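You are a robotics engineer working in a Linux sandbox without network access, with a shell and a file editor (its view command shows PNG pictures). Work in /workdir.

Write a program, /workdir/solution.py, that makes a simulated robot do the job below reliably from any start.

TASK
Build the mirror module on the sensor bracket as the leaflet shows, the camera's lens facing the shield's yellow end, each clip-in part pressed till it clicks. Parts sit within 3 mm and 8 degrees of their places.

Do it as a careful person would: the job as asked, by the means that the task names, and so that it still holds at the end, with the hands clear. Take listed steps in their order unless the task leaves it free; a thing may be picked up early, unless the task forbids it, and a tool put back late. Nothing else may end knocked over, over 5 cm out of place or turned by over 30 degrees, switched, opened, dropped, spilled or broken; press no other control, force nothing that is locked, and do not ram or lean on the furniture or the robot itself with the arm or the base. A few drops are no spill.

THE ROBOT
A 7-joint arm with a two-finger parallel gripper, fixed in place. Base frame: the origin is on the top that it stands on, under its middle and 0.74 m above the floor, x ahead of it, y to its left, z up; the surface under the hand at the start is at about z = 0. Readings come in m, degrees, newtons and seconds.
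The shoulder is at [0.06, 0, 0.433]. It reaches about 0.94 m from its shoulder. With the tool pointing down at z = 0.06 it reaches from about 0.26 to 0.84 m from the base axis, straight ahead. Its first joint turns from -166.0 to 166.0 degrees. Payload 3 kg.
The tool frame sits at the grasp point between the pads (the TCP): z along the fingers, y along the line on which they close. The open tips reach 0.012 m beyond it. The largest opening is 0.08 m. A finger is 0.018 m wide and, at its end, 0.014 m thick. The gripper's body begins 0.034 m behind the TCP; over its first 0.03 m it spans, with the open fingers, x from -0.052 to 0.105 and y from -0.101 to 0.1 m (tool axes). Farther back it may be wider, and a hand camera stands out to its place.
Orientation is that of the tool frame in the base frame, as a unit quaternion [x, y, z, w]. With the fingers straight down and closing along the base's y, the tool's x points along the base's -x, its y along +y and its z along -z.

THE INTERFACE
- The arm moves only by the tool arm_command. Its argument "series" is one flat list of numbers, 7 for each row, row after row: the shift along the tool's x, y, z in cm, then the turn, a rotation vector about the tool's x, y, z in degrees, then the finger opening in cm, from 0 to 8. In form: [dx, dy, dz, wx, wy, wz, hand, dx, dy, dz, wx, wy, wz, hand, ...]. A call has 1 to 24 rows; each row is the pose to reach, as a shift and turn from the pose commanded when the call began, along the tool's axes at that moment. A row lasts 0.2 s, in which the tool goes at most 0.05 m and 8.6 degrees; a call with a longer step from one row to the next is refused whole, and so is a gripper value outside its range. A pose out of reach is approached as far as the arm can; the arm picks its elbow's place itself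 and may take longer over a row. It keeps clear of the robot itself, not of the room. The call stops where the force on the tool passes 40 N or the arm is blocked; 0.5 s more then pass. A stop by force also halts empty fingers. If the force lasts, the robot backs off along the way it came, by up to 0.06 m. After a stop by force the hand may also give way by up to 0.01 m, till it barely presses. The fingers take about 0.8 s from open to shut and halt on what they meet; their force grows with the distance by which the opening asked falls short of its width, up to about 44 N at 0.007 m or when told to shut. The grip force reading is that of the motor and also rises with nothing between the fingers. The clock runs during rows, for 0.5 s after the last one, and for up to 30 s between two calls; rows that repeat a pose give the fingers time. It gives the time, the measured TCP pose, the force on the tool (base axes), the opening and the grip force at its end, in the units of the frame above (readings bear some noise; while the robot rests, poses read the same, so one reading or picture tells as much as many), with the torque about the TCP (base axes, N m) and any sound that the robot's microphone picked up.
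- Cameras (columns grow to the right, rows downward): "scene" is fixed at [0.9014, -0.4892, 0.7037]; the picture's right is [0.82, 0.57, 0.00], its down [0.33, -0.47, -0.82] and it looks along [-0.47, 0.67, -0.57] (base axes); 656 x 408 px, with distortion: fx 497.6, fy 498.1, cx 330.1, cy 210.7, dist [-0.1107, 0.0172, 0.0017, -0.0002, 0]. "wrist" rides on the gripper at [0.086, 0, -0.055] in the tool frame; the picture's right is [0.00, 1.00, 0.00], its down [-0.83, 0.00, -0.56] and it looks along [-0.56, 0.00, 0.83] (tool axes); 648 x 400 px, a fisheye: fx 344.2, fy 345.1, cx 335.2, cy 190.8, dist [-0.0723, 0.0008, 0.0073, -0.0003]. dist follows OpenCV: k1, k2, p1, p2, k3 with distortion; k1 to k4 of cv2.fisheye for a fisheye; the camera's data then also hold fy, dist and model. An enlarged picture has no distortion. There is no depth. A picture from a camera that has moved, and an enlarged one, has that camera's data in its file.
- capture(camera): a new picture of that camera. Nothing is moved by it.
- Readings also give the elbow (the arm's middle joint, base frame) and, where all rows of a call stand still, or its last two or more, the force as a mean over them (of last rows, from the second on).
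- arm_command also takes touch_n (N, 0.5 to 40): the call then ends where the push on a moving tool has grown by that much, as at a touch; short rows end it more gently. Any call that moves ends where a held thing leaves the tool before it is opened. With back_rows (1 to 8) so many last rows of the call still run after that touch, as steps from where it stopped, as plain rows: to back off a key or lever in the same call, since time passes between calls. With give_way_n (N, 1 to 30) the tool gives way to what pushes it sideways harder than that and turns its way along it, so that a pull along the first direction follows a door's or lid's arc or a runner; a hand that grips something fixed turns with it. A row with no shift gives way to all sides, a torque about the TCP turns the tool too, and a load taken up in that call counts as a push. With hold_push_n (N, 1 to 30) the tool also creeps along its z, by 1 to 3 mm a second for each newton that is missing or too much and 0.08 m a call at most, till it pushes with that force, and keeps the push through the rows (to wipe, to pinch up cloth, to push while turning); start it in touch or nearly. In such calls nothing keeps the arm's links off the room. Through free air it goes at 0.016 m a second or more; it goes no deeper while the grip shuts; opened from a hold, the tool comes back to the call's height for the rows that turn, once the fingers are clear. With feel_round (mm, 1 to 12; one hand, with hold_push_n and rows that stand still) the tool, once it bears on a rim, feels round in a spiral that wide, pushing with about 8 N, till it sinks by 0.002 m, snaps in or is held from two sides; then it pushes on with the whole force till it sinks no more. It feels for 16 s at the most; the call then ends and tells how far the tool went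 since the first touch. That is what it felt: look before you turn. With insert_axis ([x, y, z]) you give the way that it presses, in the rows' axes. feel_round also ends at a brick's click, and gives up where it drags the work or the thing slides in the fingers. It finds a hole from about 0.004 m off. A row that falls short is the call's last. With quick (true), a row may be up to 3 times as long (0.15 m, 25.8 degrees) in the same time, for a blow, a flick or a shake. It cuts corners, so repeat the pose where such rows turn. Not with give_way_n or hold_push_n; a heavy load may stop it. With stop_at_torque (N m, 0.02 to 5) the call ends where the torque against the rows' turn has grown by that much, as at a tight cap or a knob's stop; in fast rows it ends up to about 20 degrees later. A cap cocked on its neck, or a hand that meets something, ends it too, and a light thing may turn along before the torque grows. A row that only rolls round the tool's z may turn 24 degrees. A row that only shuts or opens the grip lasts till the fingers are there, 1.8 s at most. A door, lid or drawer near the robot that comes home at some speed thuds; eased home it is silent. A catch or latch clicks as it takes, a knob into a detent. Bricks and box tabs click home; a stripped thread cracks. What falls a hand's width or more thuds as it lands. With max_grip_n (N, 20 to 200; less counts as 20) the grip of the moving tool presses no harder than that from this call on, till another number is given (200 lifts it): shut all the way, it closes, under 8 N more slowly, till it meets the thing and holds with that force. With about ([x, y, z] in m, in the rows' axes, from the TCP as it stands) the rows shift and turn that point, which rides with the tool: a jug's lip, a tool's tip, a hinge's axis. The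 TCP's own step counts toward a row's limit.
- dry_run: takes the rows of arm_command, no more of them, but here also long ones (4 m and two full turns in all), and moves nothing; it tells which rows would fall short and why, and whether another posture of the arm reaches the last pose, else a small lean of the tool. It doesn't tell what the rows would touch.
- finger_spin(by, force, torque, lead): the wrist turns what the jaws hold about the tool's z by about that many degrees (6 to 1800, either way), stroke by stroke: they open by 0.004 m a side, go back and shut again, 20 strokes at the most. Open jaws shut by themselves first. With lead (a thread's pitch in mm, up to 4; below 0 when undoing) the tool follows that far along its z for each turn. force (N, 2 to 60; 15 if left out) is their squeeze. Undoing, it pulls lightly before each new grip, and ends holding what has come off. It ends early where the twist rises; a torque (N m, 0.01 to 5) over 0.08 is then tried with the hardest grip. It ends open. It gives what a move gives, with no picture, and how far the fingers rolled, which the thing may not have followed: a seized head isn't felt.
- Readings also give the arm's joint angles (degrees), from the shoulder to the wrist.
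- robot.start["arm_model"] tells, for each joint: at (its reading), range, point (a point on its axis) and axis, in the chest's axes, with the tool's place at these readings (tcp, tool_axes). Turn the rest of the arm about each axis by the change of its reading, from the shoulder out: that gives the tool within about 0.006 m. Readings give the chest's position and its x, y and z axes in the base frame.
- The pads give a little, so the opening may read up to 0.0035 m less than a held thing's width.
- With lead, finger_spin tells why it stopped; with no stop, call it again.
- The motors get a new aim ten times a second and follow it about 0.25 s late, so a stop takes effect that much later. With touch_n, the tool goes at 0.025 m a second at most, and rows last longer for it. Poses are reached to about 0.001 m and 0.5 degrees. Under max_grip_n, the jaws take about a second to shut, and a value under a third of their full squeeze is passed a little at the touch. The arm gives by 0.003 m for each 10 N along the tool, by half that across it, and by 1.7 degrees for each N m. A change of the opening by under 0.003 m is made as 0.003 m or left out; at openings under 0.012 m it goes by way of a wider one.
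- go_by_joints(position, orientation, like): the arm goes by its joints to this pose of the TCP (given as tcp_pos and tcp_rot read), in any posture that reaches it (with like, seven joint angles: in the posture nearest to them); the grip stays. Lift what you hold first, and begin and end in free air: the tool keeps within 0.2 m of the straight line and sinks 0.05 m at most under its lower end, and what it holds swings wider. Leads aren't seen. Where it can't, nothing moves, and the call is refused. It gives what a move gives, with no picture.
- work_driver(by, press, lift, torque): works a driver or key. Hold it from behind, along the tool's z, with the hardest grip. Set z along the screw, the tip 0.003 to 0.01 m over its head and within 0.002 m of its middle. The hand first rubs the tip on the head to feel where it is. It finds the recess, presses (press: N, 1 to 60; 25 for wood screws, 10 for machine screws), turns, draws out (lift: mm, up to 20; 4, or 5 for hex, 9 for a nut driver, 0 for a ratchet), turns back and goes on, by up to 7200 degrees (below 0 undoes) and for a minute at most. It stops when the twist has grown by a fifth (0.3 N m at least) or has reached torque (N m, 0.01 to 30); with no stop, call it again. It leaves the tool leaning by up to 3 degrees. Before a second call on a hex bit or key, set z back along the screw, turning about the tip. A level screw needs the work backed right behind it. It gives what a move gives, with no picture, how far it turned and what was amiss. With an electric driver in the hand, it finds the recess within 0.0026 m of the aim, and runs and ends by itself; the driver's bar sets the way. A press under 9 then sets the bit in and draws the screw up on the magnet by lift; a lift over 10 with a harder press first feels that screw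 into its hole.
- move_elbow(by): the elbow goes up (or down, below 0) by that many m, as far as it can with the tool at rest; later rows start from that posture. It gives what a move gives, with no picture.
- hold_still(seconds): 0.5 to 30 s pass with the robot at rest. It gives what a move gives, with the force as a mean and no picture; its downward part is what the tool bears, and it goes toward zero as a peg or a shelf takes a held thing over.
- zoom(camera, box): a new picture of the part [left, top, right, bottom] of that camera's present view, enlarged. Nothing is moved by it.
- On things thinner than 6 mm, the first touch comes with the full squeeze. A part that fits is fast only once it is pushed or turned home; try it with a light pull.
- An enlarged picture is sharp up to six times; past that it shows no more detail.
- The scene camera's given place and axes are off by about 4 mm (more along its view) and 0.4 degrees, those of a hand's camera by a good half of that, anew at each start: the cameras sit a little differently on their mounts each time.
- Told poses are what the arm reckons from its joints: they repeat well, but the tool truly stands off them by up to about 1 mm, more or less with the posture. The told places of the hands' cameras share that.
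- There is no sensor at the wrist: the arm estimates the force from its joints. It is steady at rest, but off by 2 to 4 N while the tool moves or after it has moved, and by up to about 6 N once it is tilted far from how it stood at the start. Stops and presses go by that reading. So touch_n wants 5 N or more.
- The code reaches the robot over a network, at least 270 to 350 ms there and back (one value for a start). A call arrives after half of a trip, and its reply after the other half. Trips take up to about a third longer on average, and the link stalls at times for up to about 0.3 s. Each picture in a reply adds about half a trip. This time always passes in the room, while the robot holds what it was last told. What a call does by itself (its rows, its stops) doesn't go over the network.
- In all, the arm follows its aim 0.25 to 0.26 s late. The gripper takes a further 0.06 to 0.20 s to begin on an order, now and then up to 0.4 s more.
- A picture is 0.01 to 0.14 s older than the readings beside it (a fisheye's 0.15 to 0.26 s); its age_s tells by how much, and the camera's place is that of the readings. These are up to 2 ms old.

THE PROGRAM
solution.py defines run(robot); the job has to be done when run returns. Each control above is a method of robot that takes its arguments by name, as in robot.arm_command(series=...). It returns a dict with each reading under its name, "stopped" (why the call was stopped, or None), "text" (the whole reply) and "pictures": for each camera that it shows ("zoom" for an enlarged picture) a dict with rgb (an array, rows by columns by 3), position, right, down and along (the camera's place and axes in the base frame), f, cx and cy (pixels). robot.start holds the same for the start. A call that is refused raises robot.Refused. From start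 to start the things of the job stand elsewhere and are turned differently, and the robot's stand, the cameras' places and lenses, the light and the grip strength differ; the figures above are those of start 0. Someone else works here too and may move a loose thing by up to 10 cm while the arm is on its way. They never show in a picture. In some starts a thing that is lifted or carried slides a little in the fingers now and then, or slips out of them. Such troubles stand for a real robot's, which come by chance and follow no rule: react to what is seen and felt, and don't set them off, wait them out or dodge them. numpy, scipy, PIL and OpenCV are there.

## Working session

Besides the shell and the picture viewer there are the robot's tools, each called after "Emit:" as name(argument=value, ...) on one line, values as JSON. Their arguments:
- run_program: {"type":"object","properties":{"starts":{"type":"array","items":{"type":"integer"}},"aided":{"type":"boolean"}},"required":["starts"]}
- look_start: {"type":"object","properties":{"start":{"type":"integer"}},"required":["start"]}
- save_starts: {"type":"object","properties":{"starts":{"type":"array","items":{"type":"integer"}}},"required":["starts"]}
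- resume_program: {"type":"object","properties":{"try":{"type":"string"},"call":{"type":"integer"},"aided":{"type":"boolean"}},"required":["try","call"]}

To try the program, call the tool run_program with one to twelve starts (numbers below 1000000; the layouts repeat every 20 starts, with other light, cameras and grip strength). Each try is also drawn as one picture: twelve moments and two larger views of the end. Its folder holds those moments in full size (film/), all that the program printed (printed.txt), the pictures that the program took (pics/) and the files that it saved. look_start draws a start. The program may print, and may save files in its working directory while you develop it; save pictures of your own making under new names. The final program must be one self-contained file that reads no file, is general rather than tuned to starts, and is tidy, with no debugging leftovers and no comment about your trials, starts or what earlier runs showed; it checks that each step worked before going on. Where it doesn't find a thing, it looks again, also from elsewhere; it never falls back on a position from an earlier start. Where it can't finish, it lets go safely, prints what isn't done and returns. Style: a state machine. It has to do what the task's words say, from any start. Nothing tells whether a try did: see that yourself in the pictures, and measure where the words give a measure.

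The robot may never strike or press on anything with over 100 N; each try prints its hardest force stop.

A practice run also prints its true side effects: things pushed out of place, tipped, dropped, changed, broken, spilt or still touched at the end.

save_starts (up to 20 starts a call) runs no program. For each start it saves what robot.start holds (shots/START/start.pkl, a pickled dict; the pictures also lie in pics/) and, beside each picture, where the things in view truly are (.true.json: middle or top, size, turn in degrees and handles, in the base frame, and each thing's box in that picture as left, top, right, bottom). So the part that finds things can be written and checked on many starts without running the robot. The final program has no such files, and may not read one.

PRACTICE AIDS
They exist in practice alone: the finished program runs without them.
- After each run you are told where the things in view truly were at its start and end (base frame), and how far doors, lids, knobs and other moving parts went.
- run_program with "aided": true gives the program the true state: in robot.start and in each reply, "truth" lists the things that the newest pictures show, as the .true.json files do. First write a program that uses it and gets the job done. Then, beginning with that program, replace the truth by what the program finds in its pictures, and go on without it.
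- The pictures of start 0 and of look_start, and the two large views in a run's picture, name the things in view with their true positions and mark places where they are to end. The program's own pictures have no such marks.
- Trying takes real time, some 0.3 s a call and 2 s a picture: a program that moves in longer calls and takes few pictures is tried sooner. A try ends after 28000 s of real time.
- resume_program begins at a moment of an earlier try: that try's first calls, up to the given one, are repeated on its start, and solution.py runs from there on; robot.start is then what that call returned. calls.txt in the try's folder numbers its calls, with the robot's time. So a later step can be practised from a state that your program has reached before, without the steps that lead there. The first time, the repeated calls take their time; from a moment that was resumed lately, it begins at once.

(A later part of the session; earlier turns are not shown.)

```bash
cd /workdir; cat src/40_find.py src/45_bench.py src/50_arm.py
```

```text
# ------------------------------------------------------------------------ finding the bracket

def plan_view(view, height, cell, reach=1.0):
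    """A picture laid onto a level plane round the robot: [x, y] cells, and which ones it shows."""
    axis = np.arange(-reach, reach, cell)
    grid = np.stack([*np.meshgrid(axis, axis, indexing="ij"), np.full((len(axis),) * 2, height)], axis=-1)
    local = apply(inverse(view.camera), grid.reshape(-1, 3))
    pixels = view.pixels(local)
    shown = view.shows(pixels) & (local[:, 2] > 0.45 * np.linalg.norm(local, axis=1))
    return sample(view.slopes(0.9)[0], pixels.reshape(len(axis), -1, 2)), shown.reshape(len(axis), -1), axis


def greenness(rgb):
    logs = np.log(rgb + 8.0)
    return logs[..., 1] - (logs[..., 0] + logs[..., 2]) / 2


def bracket_guesses(view, count=3):
    """Likely poses of the bracket, but for half a turn: a green rim round a grey plate."""
    cell = 0.005
    (low, shown, axis), (high, _, _) = plan_view(view, 0.01, cell), plan_view(view, DECK * MM, cell)
    neutral = np.median(greenness(low)[shown]) if shown.any() else 0
    low, high = (np.where(shown, np.clip(greenness(m) - neutral, -0.15, 0.3), 0).astype(np.float32)
                 for m in (low, high))
    x, y = np.meshgrid(*[np.arange(-34, 35) * cell / MM] * 2, indexing="ij")
    scores, yaws = [], np.arange(0, 180, 5)
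    for yaw in yaws:
        c, s = np.cos(np.radians(yaw)), np.sin(np.radians(yaw))
        u, v = np.abs(c * x + s * y), np.abs(c * y - s * x)
        rim = (u < 108) & (v < 110) & ((u > 84) | (v > 100))
        plate, beyond = (u < 74) & (v < 90), (u < 130) & (v < 132) & ((u > 116) | (v > 118))
        inside, green, outside = (cv2.filter2D(m, -1, (k / k.sum()).astype(np.float32))
                                  for m, k in ((high, plate), (low, rim), (low, beyond)))
        scores.append(np.minimum(green - inside, green - outside) + 0.3 * (green - inside))
    best, which = np.max(scores, axis=0), np.argmax(scores, axis=0)
    best[np.hypot(*np.meshgrid(axis, axis)) > 0.85] = 0
    guesses = []
    for _ in range(count):
        i, j = np.unravel_index(np.argmax(best), best.shape)
        if best[i, j] > 0.05:
            guesses.append(pose((axis[i], axis[j], 0)) @ about_z(yaws[which[i, j]]))
        best[max(i - 20, 0):i + 20, max(j - 20, 0):j + 20] = 0
    return guesses


def slid(start, values):
    """A pose slid and turned on the table by (x, y in mm, yaw) about its own origin."""
    return pose(start[:3, 3] + [values[0] * MM, values[1] * MM, 0], turn([0, 0, values[2]]) @ start[:3, :3])


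def fit_on_table(view, shape, start, reach, swing, others=(), finest=0.12):
    """Pose of a thing that rests as `start` has it, within `reach` mm and `swing` degrees of it."""
    back = inverse(view.camera)
    sights = [Sight(view, shape, lambda v: back @ slid(start, v), others)]
    lever = np.linalg.norm(shape.high - shape.low) / 2 / MM
    values = np.zeros(3)
    while reach > 1:
        values = sweep(sights, values, (reach, reach, swing), 1.3 * reach + np.radians(swing) * lever)
        reach, swing = reach / 3, swing / 3
    widths = [w for w in (0.8, 0.4, 0.2, 0.12) if w >= finest]
    values, share = settle(sights, values, (10, 10, 20), widths, prior=values)
    return slid(start, values), share


def fit_freely(view, things, about, spread, others):
    """How some things, (shape, pose), have to shift and turn together about a pose to match a picture."""
    def placer(where):
        return lambda values: back @ nudge(values) @ inverse(about) @ where

    back = inverse(view.camera) @ about
    sights = [Sight(view, shape, placer(where), [*others, *things[:k], *things[k + 1:]])
              for k, (shape, where) in enumerate(things)]
    values, share = settle(sights, np.zeros(6), spread)
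    return about @ nudge(values), share


def fit_held(view, shape, tool, in_hand, hand):
    """Pose, in the tool's frame, of a part that may have slid or swung between the pads."""
    pads = pose((0, 0, PAD))
    back, start = inverse(view.camera) @ tool @ pads, inverse(pads) @ in_hand
    sights = [Sight(view, shape, lambda v: back @ nudge(v) @ start, hand)]
    lever = np.linalg.norm(shape.high - shape.low) / 2 / MM
    spread = (2, 0.4, 2, 0.6, 3, 0.6)
    fits = [settle(sights, np.zeros(6), spread)]
    for swing in (0, -8, 8, -18, 18):
        values = np.array([0, 0, 2, 0, swing, 0.0])
        for scale in (1, 0.3):
            values = sweep(sights, values, scale * np.array([7, 0, 7, 0, 6, 0]), scale * (9 + 0.1 * lever))
        fits.append(settle(sights, values, spread, prior=values))
    values, share = max(fits, key=lambda fit: fit[1] + 0.02 * (fit is fits[0]))
    return pads @ nudge(values) @ start, share


def calibrate(views, rough, others):
    """The bracket's pose and the camera's mount, from views of the bracket and its rough pose in each."""
    bracket = rough[0]

    def placer(view, k):
        return lambda v: inverse(view.told @ nudge(v[3:9])) @ slid(bracket, v[:3] + v[9 + 3 * k:12 + 3 * k])

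    sights = [Sight(view, BRACKET, placer(view, k), hand) for k, (view, hand) in enumerate(zip(views, others))]
    own = [[*(where - bracket)[:2, 3] / MM, wrap(yaw_of(where) - yaw_of(bracket))] for where in rough]
    values, share = settle(sights, np.r_[np.zeros(9), np.ravel(own)],
                           [20, 20, 5, 3, 3, 3, 0.4, 0.4, 0.4] + [0.2, 0.2, 0.04] * len(views), (1.2, 0.8, 0.4, 0.2, 0.12))
    return slid(bracket, values[:3]), nudge(values[3:9]), share


# -------------------------------------------------------------------------------- reading the bench

CELL = 2 * MM
BENCH_LOW, BENCH_CELLS = np.array([-0.8, -0.4, 0.0]), (800, 410)          # in the bracket's frame
STREWN = np.zeros(BENCH_CELLS, bool)                                      # where parts may lie
STREWN[60:-60, 22:-30] = True
CARTON_HEIGHT = 0.135


def ramp(values, zero, one):
    return np.clip((values - zero) / (one - zero), 0, 1).astype(np.float32)


def tones_of(rgb, table):
    """How far each pixel shows each tone, judged against the table's colour."""
    logs = np.log(rgb + 6.0) - np.log(table + 6.0)
    light, warm = logs.mean(axis=-1), logs[..., 0] - logs[..., 2]
    green = logs[..., 1] - (logs[..., 0] + logs[..., 2]) / 2
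    blue, orange = ramp(warm, -0.3, -0.6), ramp(warm, 0.45, 0.8)
    dark = ramp(light, -0.5, -0.8) * (1 - blue)
    plain = ramp(np.abs(warm), 0.35, 0.2)
    grey = np.maximum(ramp(green, -0.015, -0.04), ramp(np.abs(light + 0.05), 0.25, 0.4)) * plain
    paper = ramp(logs[..., 0] - logs[..., 1], 0.025, 0.06) * ramp(warm, 0.4, 0.3) * ramp(light, -0.6, -0.4)
    bare = ramp(np.abs(warm), 0.16, 0.1) * ramp(np.abs(green), 0.06, 0.04) * ramp(light, -0.55, -0.4) * (1 - grey)
    return {"dark": dark, "blue": blue, "orange": orange, "grey": grey, "paper": paper, "bare": bare,
            "card": ramp(warm, 0.45, 0.6) * ramp(light, -1.2, -0.9)}


def bench_points(bracket, every=1):
    i, j = np.meshgrid(*[np.arange(every // 2, count, every) for count in BENCH_CELLS], indexing="ij")
    return apply(bracket, BENCH_LOW + CELL * np.stack([i, j, 0 * i], axis=-1))


class Plan:
    """A picture laid onto the bench top.  `things` are (shape, pose) that hide some of it."""

    def __init__(self, view, bracket, things):
        self.view, self.bracket, self.things = view, bracket, []
        self.eye = apply(inverse(bracket), view.camera[:3, 3])
        local = apply(inverse(view.camera), bench_points(bracket).reshape(-1, 3))
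        pixels = view.pixels(local)
        self.framed = (view.shows(pixels) & (local[:, 2] > 0.55 * np.linalg.norm(local, axis=1))).reshape(BENCH_CELLS)
        self.shown = self.framed.copy()
        for shape, where in things:
            self.hide(shape, where)
        rgb = sample(view.slopes(0.9)[0], pixels.reshape(*BENCH_CELLS, 2))
        colours = rgb[self.shown][::7] if self.shown.sum() > 50 else rgb[0]
        self.table = np.median(colours[colours.min(axis=1) >= 0.7 * np.percentile(colours.min(axis=1), 75)], axis=0)
        self.tones = tones_of(rgb, self.table)

    def hide(self, shape, where):
        self.things.append((shape, where))
        self.shown &= cv2.dilate(self.shadow(shape, where), np.ones((5, 5))) == 0

    def shadow(self, shape, where, corner=(0, 0), size=BENCH_CELLS):
        """The cells of a window on the bench that a thing hides."""
        mask = np.zeros(size, np.uint8)
        for solid in shape.solids:
            points = apply(inverse(self.bracket) @ where, solid) - self.eye
            on_top = self.eye + points * self.eye[2] / np.maximum(-points[:, 2:], 0.01)
            cells = ((on_top - BENCH_LOW)[:, :2] / CELL - corner)[:, ::-1]
            cv2.fillConvexPoly(mask, cv2.convexHull(np.rint(cells * 8).astype(np.int32)), 1, shift=3)
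        return mask

    def cartons(self):
        """The cells that show cardboard in large patches."""
        card = cv2.morphologyEx(((self.tones["card"] > 0.5) & self.shown).astype(np.uint8), cv2.MORPH_OPEN, np.ones((5, 5)))
        out = np.zeros(BENCH_CELLS, np.uint8)
        for contour in cv2.findContours(card, cv2.RETR_EXTERNAL, cv2.CHAIN_APPROX_SIMPLE)[0]:
            if cv2.contourArea(contour) > 0.0035 / CELL**2:
                cv2.drawContours(out, [contour], -1, 1, -1)
        return cv2.morphologyEx(out, cv2.MORPH_CLOSE, np.ones((25, 25))) > 0

    def patches(self):
        """Outlines of whatever lies on the bench and isn't known."""
        odd = (self.tones["bare"] < 0.5) & self.shown & ~self.cartons() & STREWN
        odd = cv2.morphologyEx(odd.astype(np.uint8), cv2.MORPH_CLOSE, np.ones((3, 3)))
        odd = cv2.morphologyEx(odd, cv2.MORPH_OPEN, np.ones((3, 3)))
        outlines = cv2.findContours(odd, cv2.RETR_EXTERNAL, cv2.CHAIN_APPROX_SIMPLE)[0]
        return [line for line in outlines if cv2.contourArea(line) > 0.00018 / CELL**2]

    def points(self, outline):
        cells = outline.reshape(-1, 2)[:, ::-1]
        return apply(self.bracket, BENCH_LOW + CELL * level(cells, 0))

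    def guesses(self, kind, rests):
        """(score, pose), best first, wherever a patch has about the part's outline and tone."""
        side = np.prod(np.sort(kind.shape.high - kind.shape.low)[:2]) / CELL**2
        found = []
        for outline in self.patches():
            patch = cv2.drawContours(np.zeros(BENCH_CELLS, np.float32), [outline], -1, 1.0, -1)
            if patch.sum() > 0.4 * side and np.sum(patch * self.tones[kind.tone]) > 0.25 * side:
                found += self._matches(kind, rests, patch, cv2.boundingRect(outline))
        return sorted(found, key=lambda guess: -guess[0])

    def _matches(self, kind, rests, patch, box):
        half = int(0.65 * np.linalg.norm(kind.shape.high - kind.shape.low) / CELL) + 12
        low, size = np.array(box[1::-1]), np.array(box[:1:-1])
        middle = low + size // 2
        window = np.s_[low[0]:low[0] + size[0] + 2 * half, low[1]:low[1] + size[1] + 2 * half]
        filled = np.pad(np.where(self.shown, patch, np.float32(0.4)), half, constant_values=0.4)[window]
        tone = np.pad(self.tones[kind.tone] * self.shown, half)[window]
        seen_at = BENCH_LOW + CELL * np.r_[middle, 0]
        for rest in rests:
            shrink = 1 - apply(rest, kind.shape.middle)[2] / self.eye[2]
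            at = (self.eye + (seen_at - self.eye) * shrink) * [1, 1, 0]
            span = 360 / len(kind.turns) if abs(rest[2, 2]) > 0.9 else 360
            for yaw in np.arange(0, span, 6 if kind.radius > 0.05 else 15):
                where = pose(at) @ about_z(yaw) @ rest
                inside = self.shadow(kind.shape, self.bracket @ where, middle - half, (2 * half + 1,) * 2)
                ring = cv2.dilate(inside, np.ones((7, 7))) - inside
                inside, ring = ((mask / max(mask.sum(), 1)).astype(np.float32) for mask in (inside, ring))
                scores = cv2.matchTemplate(filled, inside - ring, cv2.TM_CCORR)
                scores *= ramp(cv2.matchTemplate(tone, inside, cv2.TM_CCORR), 0.05, 0.25)
                best = np.unravel_index(np.argmax(scores), scores.shape)
                if scores[best] > 0.4:
                    yield scores[best], self.bracket @ pose(np.r_[low + best - middle, 0] * CELL * shrink) @ where

    def best_fit(self, kind, rests):
        """(share of its edges that are borne out, pose) of the likeliest place of a part."""
        tried, best = [], (0.0, None)
        for _, guess in self.guesses(kind, rests):
            if len(tried) < 6 + 3 * len(rests) and not any(kind.alike(guess, other, 0.012, 25) for other in tried):
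                tried.append(guess)
                best = max(best, self.fit(kind, guess, 6, 0 if kind.round and abs(guess[2, 2]) > 0.9 else 10), key=first)
        return best

    def fit(self, kind, guess, reach, swing):
        where, share = fit_on_table(self.view, kind.shape, guess, reach, swing, self.things, 0.2)
        hidden = self.shadow(kind.shape, where) > 0
        whole = hidden.any() and self.framed[hidden].mean() > 0.6 and self.shown[hidden].mean() > 0.45
        return share * whole, where


def first(pair):
    return pair[0]


class Bench:
    """What the pictures have shown of the bench top, in cells of a centimetre."""

    def __init__(self, bracket):
        self.bracket, self.points = bracket, bench_points(bracket, 5)
        self.table, self.card = np.zeros((2, *self.points.shape[:2]), bool)
        self.to_carton = np.ones(self.table.shape)
        self.forget()

    def forget(self):
        self.looks = np.zeros(self.table.shape)

    def add(self, plan):
        shown, card = plan.shown[2::5, 2::5], plan.cartons()[2::5, 2::5] & STREWN[2::5, 2::5]
        bare = shown & (plan.tones["bare"][2::5, 2::5] > 0.5)
        steep = np.linalg.norm((self.points - plan.view.camera[:3, 3])[..., :2], axis=-1) < 1.3 * plan.eye[2]
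        self.table |= bare
        self.card |= card
        self.looks += np.where((bare & steep) | card, 1, 0.3 * shown)
        boxes = cv2.morphologyEx((self.card & ~self.table).astype(np.uint8), cv2.MORPH_CLOSE, np.ones((5, 5)))
        self.to_carton = (cv2.distanceTransform(1 - boxes, cv2.DIST_L2, 5) - 1.5) * 5 * CELL

    def from_cartons(self, points):
        cells = ((apply(inverse(self.bracket), points) - BENCH_LOW)[:, :2] / (5 * CELL)).astype(int)
        cells = np.clip(cells, 0, np.subtract(self.table.shape, 1))
        return np.maximum(self.to_carton[cells[:, 0], cells[:, 1]], points[:, 2] - CARTON_HEIGHT)

    def bare_spots(self, radius):
        """Points with nothing but bench top, or parts that are known, this far round them."""
        top = cv2.morphologyEx(self.table.astype(np.uint8), cv2.MORPH_CLOSE, np.ones((9, 9))) & STREWN[2::5, 2::5]
        apart = np.minimum(cv2.distanceTransform(top, cv2.DIST_L2, 5) * 5 * CELL, self.to_carton - 0.06)
        return self.points[::2, ::2][apart[::2, ::2] > radius]

    def unexplained(self, things, shoulder):
        """Cells within reach that no picture has shown bare and that no known thing stands on."""
        open_ = (self.looks < 0.9) & STREWN[2::5, 2::5] & (self.to_carton > 0)
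        open_ &= np.linalg.norm((self.points - shoulder)[..., :2], axis=-1) < 0.93
        for shape, where in things:
            for height in (0.01, 0.08):
                points = apply(inverse(where), self.points[open_] + height * UP)
                open_[open_] = shape.distance(points, np.zeros(len(points)), 1.0) > 0.016
        return open_


def fit_leaflet(plans):
    """Where the leaflet stands behind the bracket: paper within its outline and none round it."""
    def rim(out):
        line = lattice((-210 - out, -out, 0), (210 + out, 298 + out, 0), 30)
        edge = (np.abs(line[:, 0]) > 209 + out) | (np.abs(line[:, 1] - 149) > 148 + out)
        return apply(pose((0, -0.0965, 0)) @ about_x(62.8), line[edge] * MM)

    papers = [tones_of(plan.view.slopes(1.5)[0], plan.table)["paper"] for plan in plans]
    best, spans = np.array([0, 0.3, 0]), np.array([0.27, 0.15, 32])
    for cells, band in ((19, 22), (9, 10), (7, 6)):
        trials = best + spans * np.array(list(itertools.product(np.linspace(-1, 1, cells), repeat=3)))
        turns = Rotation.from_euler("z", trials[:, 2:], degrees=True).as_matrix()
        places = plans[0].bracket @ poses(trials * [1, 1, 0], turns)
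        scores = np.zeros(len(trials))
        for plan, paper in zip(plans, papers):
            for points, sign in ((rim(-band), 1), (rim(band), -1)):
                local = apply(inverse(plan.view.camera) @ places, points).reshape(-1, 3)
                pixels = plan.view.pixels(local)
                shown = plan.view.shows(pixels) & (local[:, 2] > 0.5 * np.linalg.norm(local, axis=1))
                values = sample(paper, pixels.reshape(len(trials), -1, 2))
                scores += sign * np.mean((values - 0.4) * shown.reshape(values.shape), axis=1)
        best, spans = trials[np.argmax(scores)], 3 * spans / (cells - 1)
    return places[np.argmax(scores)], scores.max()


# ----------------------------------------------------------------------------------- kinematics

class Kinematics:
    """The arm's model, for many postures at once."""

    def __init__(self, start):
        model = start["arm_model"]
        chest = pose(start["chest position"], np.transpose(start["chest axes"]))
        self.at = np.array(model["at"], float)
        self.low, self.high = np.array(model["range"], float).T + [[2.5], [-2.5]]
        self.pivots = apply(chest, model["point"])
        self.axes = unit(model["axis"]) @ chest[:3, :3].T
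        self.tool = chest @ pose(model["tcp"], Rotation.from_matrix(np.transpose(model["tool_axes"])).as_matrix())
        self.shoulder = self.pivots[1]
        self.crosses = np.cross(np.eye(3), self.axes[:, None])

    def forward(self, joints):
        """Poses of the tool, and the places and directions of the joints' axes."""
        angles = np.radians(joints - self.at)[:, :, None, None]
        turns = np.eye(3) + np.sin(angles) * self.crosses + (1 - np.cos(angles)) * (self.crosses @ self.crosses)
        rotation, shift = np.eye(3)[None], np.zeros((len(joints), 3))
        pivots, axes = [], []
        for k in range(7):
            pivots.append(rotation @ self.pivots[k] + shift)
            rotation = rotation @ turns[:, k]
            shift = pivots[k] - rotation @ self.pivots[k]
            axes.append(rotation @ self.axes[k])
        return poses(shift, rotation) @ self.tool, np.stack(pivots, axis=1), np.stack(axes, axis=1)

    def plain_postures(self, tools, swivel=0):
        """First guesses, with the elbow up or swung aside by `swivel`."""
        wrist = tools[:, :3, 3] - 0.21 * tools[:, :3, 2] - self.shoulder
        bearing = np.degrees(np.arctan2(wrist[:, 1], wrist[:, 0]))
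        lean = np.interp(np.hypot(wrist[:, 0], wrist[:, 1]), [0.2, 0.75], [-10, 60])
        bend = np.interp(lean, [-10, 60], [165, 60])
        roll = wrap(bearing - np.degrees(np.arctan2(-tools[:, 0, 1], tools[:, 1, 1])) + 45) - 45
        zero = np.zeros(len(tools))
        guess = np.c_[bearing - swivel, lean + abs(swivel) / 2, zero + swivel, bend, zero, 180 - lean - bend, roll]
        return np.clip(guess, self.low, self.high)

    def solve(self, tools, guess, rounds=24):
        """Joint angles near `guess` that put the tool at these poses, and which of them do."""
        joints = np.array(np.broadcast_to(guess, (len(tools), 7)), float)
        busy, done = np.arange(len(tools)), np.zeros(len(tools), bool)
        for _ in range(rounds):
            now, pivots, axes = self.forward(joints[busy])
            swing = Rotation.from_matrix(tools[busy, :3, :3] @ now[:, :3, :3].transpose(0, 2, 1)).as_rotvec()
            miss = np.c_[tools[busy, :3, 3] - now[:, :3, 3], 0.2 * swing]
            done[busy] = np.linalg.norm(miss, axis=1) < 0.3 * MM
            left = ~done[busy]
            if not left.any():
                break
            rates = np.concatenate([np.cross(axes, now[:, None, :3, 3] - pivots), 0.2 * axes], axis=2)[left]
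            busy, miss = busy[left], miss[left, :, None]
            room = np.minimum(joints[busy] - self.low, self.high - joints[busy])
            outward = (rates @ miss)[..., 0] * (joints[busy] - (self.low + self.high) / 2) > 0
            weighted = rates * np.where(outward, np.clip(room / 25, 0.001, 1), 1)[..., None]
            damping = (1e-5 + 0.1 * np.sum(miss**2, axis=1, keepdims=True)) * np.eye(6)
            step = weighted @ np.linalg.solve(rates.transpose(0, 2, 1) @ weighted + damping, miss)
            joints[busy] = np.clip(joints[busy] + np.degrees(step[..., 0]), self.low, self.high)
        return joints, done

    def strain(self, joints):
        """Grows as joints near their limits and as the elbow leaves its plain place."""
        room = np.minimum(joints - self.low, self.high - joints)
        stretch = np.maximum(50 - joints[:, 3], 0) / 15
        return np.sum(np.maximum(1 - room / 15, 0)**2, axis=1) + stretch**2 + (joints[:, 2] / 90)**2
```

```bash
cd /workdir; cat src/55_room.py src/60_plan.py src/62_route.py src/70_robot.py
```

```text
# ----------------------------------------------------------------------- keeping clear of things

PALM = MM * np.vstack([
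    lattice((-21, -102, -35), (21, 102, -63), 21), lattice((-31, -102, -72), (31, 102, -106), 35),
    lattice((-53, -20, -46), (-53, 20, -82), 20), lattice((-44, -44, -112), (44, 88, -150), 44),
    apply(pose((95.5, 0, -66.5)) @ about_y(-34), lattice((-13, -13, -12), (13, 13, 12), 26)),
    apply(pose((58, 0, -84)) @ about_y(-23), lattice((-28, -9, -9), (28, 9, 9), 28))])
FINGER = MM * np.vstack([lattice((-9, 0, -6), (9, 14, 12), 9), lattice((-9, 11, -15), (9, 20, -15), 9),
                         lattice((-9, 11, -24), (9, 25, -24), 14)])
JAW = Shape([prism(oblong(20, 15, at=(0, 7)), -7, 12.5), np.vstack([level(oblong(23, 9, at=(0, 11)), -6), level(oblong(24, 26, at=(0, 14)), -35)])], step=50)
HOUSING = Shape([block(44, 210, -110, -33)], step=50)
NEAR = 0.02                 # clearances beyond this all count the same

STAND = Shape([block(346, 343, 70, 100, at=(-27, 41.5)), prism(circle(128, facets=12), 0, 70),
               block(250, 230, 100, 240, 70, at=(30, 0)), prism(circle(35, (-160, 170), facets=8), 100, 1400)], step=50)
COLUMN = Shape([prism(circle(80, (60, 0), facets=12), 240, 520)], step=50)
WALL = Shape([block(4000, 200, 0, 2000, at=(0, 520))], step=500)


def hand_points(tools, openings):
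    """Points of the hand at these poses and openings, and the margin that each wants."""
    one = FINGER + np.broadcast_to(openings, len(tools))[:, None, None] * [0, 0.5, 0]
    local = np.concatenate([np.broadcast_to(PALM, (len(tools), *PALM.shape)), one, one * [1, -1, 1]], axis=1)
    return apply(tools, local), np.r_[np.full(len(PALM), 1.5 * MM), np.zeros(2 * len(FINGER))]


def hand_shapes(tool, opening):
    """What of the hand stands in its own camera's way, as (shape, pose)."""
    return [(HOUSING, tool), *[(JAW, tool @ about_z(side) @ pose((0, opening / 2, 0))) for side in (0, 180)]]


def link_points(pivots):
    """Balls along the arm, from the elbow to the hand."""
    elbow, wrist, flange = pivots[:, 3], pivots[:, 5], pivots[:, 6]
    forearm = [elbow + (wrist - elbow) * share for share in np.linspace(0, 1, 7)]
    axis = unit(np.cross(np.cross(flange - wrist, wrist - elbow), flange - wrist))
    return np.stack([*forearm, flange, flange + 0.05 * axis, flange - 0.05 * axis], axis=1), \
        np.array([0.085, 0.08, 0.075, 0.075, 0.08, 0.085, 0.075, 0.06, 0.055, 0.055])


def skin(shape):
    """A few points along a shape's edges."""
    return shape.points[::max(1, len(shape.points) // 110)]


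class Room:
    """Everything that the arm has to keep clear of, as far as it is known."""

    def __init__(self, parts):
        self.parts = parts
        self.bracket = self.leaflet = self.bench = None
        self.floor = 0.28           # the hand stays above this while it isn't known what stands below

    def furniture(self):
        """(shape, pose, margin) of what is fixed."""
        fixed = [(STAND, np.eye(4), 4), (BRACKET, self.bracket, 0.6), (LEAFLET, self.leaflet, 10), (WALL, self.bracket, 10)]
        return [(shape, where, margin * MM) for shape, where, margin in fixed if where is not None]

    def things(self, but=None):
        """The same with all known parts but one."""
        return self.furniture() + [(part.kind.shape, part.where, (0.6 if part.seated else 2) * MM)
                                   for part in self.parts if part is not but and part.where is not None]

    def shapes(self, but=None):
        return [(shape, where) for shape, where, _ in self.things(but) if shape is not WALL] + [(COLUMN, np.eye(4))]

    def clearance(self, points, radii, things, table=True):
        """For each set of balls, the room left between it and these things."""
        flat, radii = points.reshape(-1, 3), np.broadcast_to(radii, points.shape[:2]).ravel()
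        out = np.minimum(flat[:, 2] - radii - self.floor, NEAR) if table else np.full(len(flat), NEAR)
        low, high = flat.min(axis=0, initial=9), flat.max(axis=0, initial=-9)
        for shape, where, margin in things:
            corners = apply(where, shape.hull)
            reach = radii.max(initial=0) + margin + NEAR
            if np.all((corners.min(axis=0) - reach < high) & (corners.max(axis=0) + reach > low)):
                near = np.flatnonzero(flat[:, 2] - radii < corners[:, 2].max() + margin + NEAR)
                apart = shape.distance(apply(inverse(where), flat[near]), radii[near] + margin, NEAR)
                out[near] = np.minimum(out[near], apart)
        if table and self.bench is not None:
            out = np.minimum(out, self.bench.from_cartons(flat) - radii)
        return out.reshape(points.shape[:2]).min(axis=1)

    def for_hand(self, tools, openings, things):
        return self.clearance(*hand_points(tools, openings), [*things, (COLUMN, np.eye(4), 0)])

    def for_links(self, pivots, things):
        return self.clearance(*link_points(pivots), things)


# --------------------------------------------------------------------------- grips and set-downs

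PLAY = 9 * MM               # the jaws open by this much more than a part's width
SEAT_PLAY = 6 * MM          # the same at a seat
WAY = 0.07                  # length of the straight way to and from a part
FAIR, REGRIP = 3.0, 3.0     # the cost of a move that is good enough, and that of changing the grip


class Station:
    """How each of some grips serves a part that lies at `where`: what it costs (infinite if it
    doesn't do), the straight way out from there, and the arm's posture at that way's end."""

    def __init__(self, where, grips, seat):
        self.where, self.grips, self.seat = where, grips, seat
        self.tools = where @ grips.tools
        self.costs = np.full(len(self.tools), np.inf)
        self.ways, self.joints = np.zeros((len(self.tools), 3)), np.zeros((len(self.tools), 7))

    def stop(self, index):
        return Stop(self.where, self.tools[index], self.ways[index], self.joints[index], self.seat)


Stop = namedtuple("Stop", "where tool way joints seat")


class Move(namedtuple("Move", "cost width span pick put")):
    """A part is taken at one stop and put at the other; with no width, it is dragged there."""

    def grip(self, tool):
        return Grips.listed([(tool, self.width, self.span, 0)])


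class Planner:
    """Chooses how to take a part and where to put it next."""

    def __init__(self, model, room):
        self.model, self.room = model, room
        self.refused = []

    def postures(self, tools):
        joints, done = self.model.solve(tools, self.model.plain_postures(tools))
        for swivel in (60, -60):
            joints[~done], done[~done] = self.model.solve(tools[~done], self.model.plain_postures(tools[~done], swivel))
        return joints, done

    def station(self, part, where, grips, seat=False, lifted=True):
        station, room = Station(where, grips, seat), self.room
        tools, openings = station.tools, grips.spans + (SEAT_PLAY if seat else PLAY)
        others = room.things(but=part)
        things = [*others, (part.kind.shape, where, 0)]
        lean = lean_of(tools)
        index = np.flatnonzero((lean < (50 if seat else 68)) & ~self.was_refused(tools))
        index = index[apply(tools[index], FINGER)[..., 2].min(axis=1, initial=1) > 1.5 * MM]
        tight = np.zeros(len(tools))
        tight[index] = room.for_hand(tools[index], openings[index], others)
        index = index[tight[index] > 0]
        low = np.zeros((len(tools), 7))
        low[index], done = self.postures(tools[index])
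        index = index[done]
        index = index[room.for_links(self.model.forward(low[index])[1], others) > 0]
        outward = unit((where[:3, 3] - self.model.shoulder) * [1, 1, 0])
        ways = [UP] if seat else [-tools[:, :3, 2], UP, unit(outward + 0.5 * UP)]
        for rank, way in enumerate(ways):
            way = WAY * np.broadcast_to(way, (len(tools), 3))
            left = index[np.isinf(station.costs[index])]
            for share in (0, 0.12, 0.25, 0.45, 0.7, 1):
                shifts = poses(share * way[left])
                clear = room.for_hand(shifts @ tools[left], openings[left], things) > 0
                if share and lifted and not seat:
                    clear &= room.clearance(apply(shifts @ where, skin(part.kind.shape)), 0, others, False) > -1.5 * MM
                left = left[clear]
            high, done = self.model.solve(poses(way[left]) @ tools[left], low[left])
            done &= np.abs(high - low[left]).max(axis=1, initial=0) < 35
            left, high = left[done], high[done]
            station.ways[left], station.joints[left] = way[left], high
            station.costs[left] = ((lean[left] / (20 if seat else 32))**2 + 0.5 * rank + self.model.strain(low[left])
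                                   + 0.5 * self.model.strain(high) + 0.6 * (1 - tight[left] / NEAR)**4)
        return station

    def was_refused(self, tools):
        out = np.zeros(len(tools), bool)
        for tool in self.refused:
            out |= np.all(np.abs(tools - tool)[:, :3] < [0.06, 0.06, 0.06, 0.006], axis=(1, 2))
        return out

    def seat_stations(self, part, seat, grips):
        """One station for each way round that the part fits.  Grips that are alike are tried once."""
        tools = np.concatenate([turn_ @ grips.tools for turn_ in part.kind.turns])
        count = len(part.kind.turns)
        keys = np.rint(tools[:, :3] * [100, 100, 100, 5000] + 0.23).astype(int).reshape(len(tools), -1)
        _, first, same = np.unique(keys, axis=0, return_index=True, return_inverse=True)
        joint = self.station(part, seat, Grips(tools[first], None, np.tile(grips.spans, count)[first], None), True)
        stations = [Station(seat @ turn_, grips, True) for turn_ in part.kind.turns]
        for station, index in zip(stations, same.reshape(count, -1)):
            station.costs, station.ways, station.joints = joint.costs[index], joint.ways[index], joint.joints[index]
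        return stations

    def free_places(self, part, near):
        """Poses for the part on bare bench in easy reach, upright ones first."""
        spots = self.room.bench.bare_spots(part.kind.radius + 0.02)
        reach = np.linalg.norm((spots - self.model.shoulder)[:, :2], axis=1)
        spots, reach = spots[np.abs(reach - 0.5) < 0.2], reach[np.abs(reach - 0.5) < 0.2]
        apart = np.full(len(spots), 0.25)
        for shape, where, _ in self.room.things(but=part):
            apart = np.minimum(apart, shape.distance(apply(inverse(where), spots + 0.01 * UP), 0 * apart, 0.25))
        apart -= part.kind.radius
        costs = (np.abs(reach - 0.48) * 3 + np.linalg.norm((spots - near)[:, :2], axis=1)
                 + 8 * np.maximum(0.08 - apart, 0) + np.where(apart > 0.012, 0, np.inf))
        chosen = []
        while len(chosen) < 2 and np.isfinite(costs).any():
            chosen.append(spots[np.argmin(costs)])
            costs[np.linalg.norm(spots - chosen[-1], axis=1) < 0.12] = np.inf
        for rest in part.kind.rests:
            for spot in chosen:
                bearing = np.degrees(np.arctan2(*(spot - self.model.shoulder)[1::-1]))
                yaws = [0] if part.kind.round and rest[2, 2] > 0.9 else range(0, 360, 45)
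                yield [pose(spot) @ about_z(bearing + yaw) @ rest for yaw in yaws]

    def next_move(self, part, seat, held=None):
        """The best way to bring the part to its seat or, where no one grip does that, to a place
        on the bench from which it can get there.  `held` is the grip of a part in the hand."""
        every = part.kind.grips
        groups = list(self.free_places(part, self.room.bracket[:3, 3]))
        known = {}

        def stations(group, grips):
            key = group, grips is held
            if key not in known:
                known[key] = (self.seat_stations(part, seat, grips) if group is None else
                              [self.station(part, where, grips) for where in groups[group]])
            return known[key]

        def best_from(costs, grips, regrips):
            best = (np.inf, None, None)
            for group in range(len(groups)) if regrips else [None]:
                for station in stations(group, grips):
                    total = costs + grips.costs + station.costs
                    index = np.argmin(total)
                    if regrips and np.isfinite(total[index]):
                        again = stations(group, every)[stations(group, grips).index(station)]
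                        total = total * 0.5 + REGRIP + best_from(again.costs, every, regrips - 1)[0]
                    best = min(best, (total[index], index, station), key=lambda choice: choice[0])
                if best[0] < FAIR + regrips * REGRIP:
                    break
            return best

        pick = None if held else self.station(part, part.where, every)
        grips, costs = (held, np.zeros(1)) if held else (every, pick.costs)
        best = (np.inf, None, None)
        for regrips in range(3):
            if np.isfinite(costs).any() and best[0] > (FAIR + regrips * REGRIP if regrips < 2 else 99):
                best = min(best, best_from(costs, grips, regrips), key=lambda choice: choice[0])
        cost, index, put = best
        return put and Move(cost, grips.widths[index], grips.spans[index], pick and pick.stop(index), put.stop(index))

    def awkwardness(self, part, where):
        """Grows as a part lies too near or too far, or close to other things."""
        reach = np.linalg.norm((apply(where, part.kind.shape.middle) - self.model.shoulder)[:2])
        cost = 30 * max(abs(reach - 0.5) - 0.16, 0)
        for shape, place, _ in self.room.things(but=part):
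            points = apply(inverse(place) @ where, skin(part.kind.shape))
            cost += (1 - shape.distance(points, np.zeros(len(points)), 0.06).min() / 0.06)**2
        return cost

    def touches(self, part):
        """Poses of the shut fingers just over the part, as grips."""
        shape, back = part.kind.shape, inverse(part.where)
        top, length = apply(part.where, shape.hull)[:, 2].max() + 2.5 * MM, np.argmax(shape.high - shape.low)
        found = []
        for share, yaw, pitch in itertools.product((0, 0.4, -0.4, 0.75, -0.75), range(0, 360, 10), range(-56, 57, 8)):
            spot = apply(part.where, shape.middle + share * (shape.high - shape.middle) * np.eye(3)[length])
            edge = pose((9 * MM * np.sign(pitch), 0, -12 * MM))
            tool = pose((*spot[:2], top)) @ about_z(yaw) @ DOWN @ about_y(pitch) @ edge
            found.append((back @ tool, 0, -PLAY, 3 * abs(share)))
        return Grips.listed(found)

    def drag_move(self, part):
        """The best way to draw a part over the bench, by the fingertips, to a handier place."""
        grips, others = self.touches(part), self.room.things(but=part)
        start = self.station(part, part.where, grips, lifted=False)
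        order = np.argsort(start.costs + grips.costs)[:np.isfinite(start.costs).sum()][:150]
        spots = self.room.bench.bare_spots(0.03)
        shifts = [length * turn([0, 0, way])[:, 0] for way in range(0, 360, 15) for length in (0.04, 0.07, 0.1)]
        shifts.sort(key=lambda shift: self.awkwardness(part, pose(shift) @ part.where) + 3 * np.linalg.norm(shift))
        lying = apply(part.where, skin(part.kind.shape))
        room = min(self.room.clearance(lying[None], 0, others, False)[0], 4 * MM) - MM
        for shift in shifts[:40] if len(order) else ():
            steps = poses(np.linspace(0.125, 1, 8)[:, None] * shift)
            end = apply(steps[-1] @ part.where, part.kind.shape.middle)
            if (self.room.clearance(apply(steps, lying), 0, others, False).min() < room
                    or np.linalg.norm((spots - end)[:, :2], axis=1).min() > 0.03):
                continue
            index, joints = order, start.joints[order]
            for step in steps[[0, 2, 4, 7]]:
                tools = step @ start.tools[index]
                joints, done = self.model.solve(tools, joints)
                done &= self.room.for_hand(tools, 0, others) > 0
                done &= self.room.for_links(self.model.forward(joints)[1], others) > 0
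                index, joints = index[done], joints[done]
            if len(index):
                pick = start.stop(index[0])
                put = pick._replace(where=steps[-1] @ pick.where, tool=steps[-1] @ pick.tool)
                return Move(start.costs[index[0]], 0, -PLAY, pick, put)
        return None


# ------------------------------------------------------------------------------- ways through air

LEVERS = np.radians([0.6, 0.6, 0.45, 0.45, 0.25, 0.25, 0.12])       # travel of the hand for a degree
BERTH = 0.014               # room kept in passing


class Router:
    """Finds postures to go through, and postures to look from."""

    def __init__(self, planner):
        self.planner, self.model, self.room = planner, planner.model, planner.room

    def room_at(self, joints, opening, load=None):
        """Clearance of the arm in these postures; `load` is (part, its pose in the tool's frame)."""
        tools, pivots, _ = self.model.forward(joints)
        things = self.room.things(but=load and load[0])
        room = np.minimum(self.room.for_hand(tools, opening, things), self.room.for_links(pivots, things))
        if load:
            points = apply(tools @ load[1], skin(load[0].kind.shape))
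            room = np.minimum(room, self.room.clearance(points, 0, [*things, (COLUMN, np.eye(4), 0)]))
        return room

    def waypoints(self, ends):
        """Postures above both ends and above the way between them."""
        seeds = np.array([ends[0], ends[1], *[ends[0] + (ends[1] - ends[0]) * share for share in (0.3, 0.7)]])
        tools, starts = [], []
        for seed, tool in zip(seeds, self.model.forward(seeds)[0]):
            out = (tool[:3, 3] - self.model.shoulder) * [1, 1, 0]
            reach = np.linalg.norm(out)
            for rise in (0.04, 0.1, 0.18, 0.3):
                for wanted in {np.clip(reach, 0.27, 0.75), np.clip(reach, 0.36, 0.6), 0.4}:
                    tools.append(pose(unit(out) * (wanted - reach) + rise * UP) @ tool)
                    starts.append(seed)
        joints, done = self.model.solve(np.array(tools), np.array(starts))
        return joints[done]

    def route(self, start, goal, opening, load=None, shun=()):
        """The shortest chain of postures whose links are clear, or None."""
        nodes = np.vstack([start, goal, self.waypoints([start, goal])])
        room = self.room_at(nodes, opening, load)
        keep = (room > BERTH) | (np.arange(len(nodes)) < 2)
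        nodes, room = nodes[keep], np.minimum(room[keep], BERTH)
        lengths = np.linalg.norm((nodes[:, None] - nodes) * LEVERS, axis=2) + 0.06
        for a, b in shun:
            at = [np.argmin(np.abs(nodes - end).sum(axis=1)) for end in (a, b)]
            lengths[at[0], at[1]] = np.inf
        clear = set()
        for _ in range(250):
            before = dijkstra(lengths, indices=0, return_predecessors=True)[1]
            if before[1] < 0:
                break
            chain = [1]
            while chain[0]:
                chain.insert(0, before[chain[0]])
            for a, b in zip(chain, chain[1:]):
                if (a, b) not in clear:
                    travel = np.abs(nodes[b] - nodes[a]) @ LEVERS
                    shares = np.linspace(0, 1, int(travel / 0.022) + 3)
                    wanted = np.minimum(*[room[end] + 0.12 * np.maximum(travel * away - 0.08, 0)
                                          for end, away in ((a, shares), (b, 1 - shares))])
                    found = self.room_at(nodes[a] + shares[:, None] * (nodes[b] - nodes[a]), opening, load)
                    if np.any(found < np.minimum(wanted, BERTH) - MM):
                        lengths[a, b] = np.inf
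                        break
                    clear.add((a, b))
            else:
                return nodes[chain]
        return None

    def viewpoints(self, target, distance, joints, camera, headings=range(0, 360, 20), slant=0):
        """Postures, best first, in which the camera (its pose in the tool's frame) faces `target`."""
        choices = np.array(list(itertools.product(headings, (-15, 0, 15, 30, 45), (0.85, 1, 1.2))))
        tools = np.array([pose(target) @ about_z(heading) @ about_y(-tilt) @ DOWN @ about_z(90)
                          @ pose((0, 0, -distance * scale)) @ about_x(-5) @ inverse(camera)
                          for heading, tilt, scale in choices])
        postures, done = self.planner.postures(tools)
        done[done] = self.room_at(postures[done], 0.08) > BERTH
        eyes, aim = (tools @ camera)[:, :3, 3], target + 0.015 * UP
        for shape, where, _ in [*self.room.furniture(), (COLUMN, np.eye(4), 0)]:
            done &= ~shape.hides(apply(inverse(where), eyes), apply(inverse(where), aim)) | (shape is BRACKET)
        costs = (((choices[:, 1] - slant) / 25)**2 + 3 * np.abs(choices[:, 2] - 1) + self.model.strain(postures)
                 + 1.5 * np.linalg.norm((postures - joints) * LEVERS, axis=1))
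        return postures[done][np.argsort(costs[done])]


# ------------------------------------------------------------------------------ moving and looking

class Arm:
    """The robot's controls, in poses, with its latest readings."""

    def __init__(self, robot):
        self.robot, self.model = robot, Kinematics(robot.start)
        self.opening = robot.start["grip_width"]
        self.clicked = False
        self.read(robot.start)

    def read(self, reply):
        self.tool = pose(reply["tcp_pos"], Rotation.from_quat(reply["tcp_rot"]).as_matrix())
        self.joints, self.width = np.array(reply["joint angles"]), reply["grip_width"]
        self.force = np.array(reply["contact_force"])
        self.clicked |= any(line.startswith("heard") and "snap" in line for line in reply["text"].splitlines())
        self.stopped = reply["stopped"]
        return self.stopped is None

    def rows(self, steps, **options):
        series = [float(value) for step in steps for value in (*step, np.clip(self.opening * 100, 0, 8))]
        return self.read(self.robot.arm_command(series=series, **options))

    def line(self, goal, stride=0.02, **options):
        """Goes straight to a pose.  Tells whether it went there without a stop."""
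        while True:
            change = inverse(self.tool) @ goal
            distance, angle = gap(self.tool, goal)
            count = int(max(distance / stride, angle / 6)) + 1
            shares = np.minimum(np.arange(1, min(count + 1, 24) + 1) / count, 1)
            if not self.rows(shares[:, None] * np.r_[change[:3, 3] * 100, turn_of(change)], **options):
                return False
            if count <= 24 or gap(self.tool, goal)[0] > distance - stride:
                return gap(self.tool, goal)[0] < 0.004

    def jaws(self, opening):
        if abs(opening - self.opening) > 0.5 * MM:
            self.opening = opening
            self.rows(np.zeros((1, 6)))

    def pushing(self, force, way):
        """Options that keep up a push along a direction of the base frame."""
        return {"hold_push_n": force, "insert_axis": (self.tool[:3, :3].T @ way).tolist()}

    def press(self, force, way, **options):
        """Pushes for a second."""
        return self.rows(np.zeros((5, 6)), **self.pushing(force, way), **options)

    def swing(self, joints):
        """Goes to a posture in legs so short that each keeps to the straight line between the angles."""
        start = self.joints
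        legs = int(np.max(np.abs(joints - start) / [55, 55, 60, 70, 80, 80, 120])) + 1
        postures = start + np.arange(1, legs + 1)[:, None] / legs * (joints - start)
        for posture, tool in zip(postures, self.model.forward(postures)[0]):
            turned = Rotation.from_matrix(tool[:3, :3]).as_quat()
            reply = self.robot.go_by_joints(position=tool[:3, 3].tolist(), orientation=turned.tolist(), like=posture.tolist())
            if not self.read(reply):
                return False
        return True


class Eyes:
    """The hand's camera."""

    def __init__(self, robot, arm):
        self.robot, self.arm = robot, arm
        self.lens = View(robot.start["pictures"]["wrist"])
        self.place = inverse(arm.tool) @ self.lens.told         # in the tool's frame, as told
        self.mount = np.eye(4)

    def hand(self):
        return hand_shapes(self.arm.tool, self.arm.width)

    def scene(self):
        return View(self.robot.capture(camera="scene")["pictures"]["scene"])

    def wide(self):
        return View(self.robot.capture(camera="wrist")["pictures"]["wrist"], self.mount)

    def close(self, points):
        """An enlarged picture that takes in these points."""
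        pixels = self.lens.pixels(apply(inverse(self.arm.tool @ self.place @ self.mount), points))
        size = np.array(self.lens.rgb.shape[1::-1])
        low, high = np.clip([pixels.min(axis=0), pixels.max(axis=0)], 0, size)
        half = np.clip(np.max(high - low) / 2 + 8, 56, size[1] / 2)
        middle = np.clip((low + high) / 2, half, size - half)
        box = np.clip(np.r_[middle - half, middle + half], 0, np.tile(size, 2))
        return View(self.robot.zoom(camera="wrist", box=box.tolist())["pictures"]["zoom"], self.mount)
```

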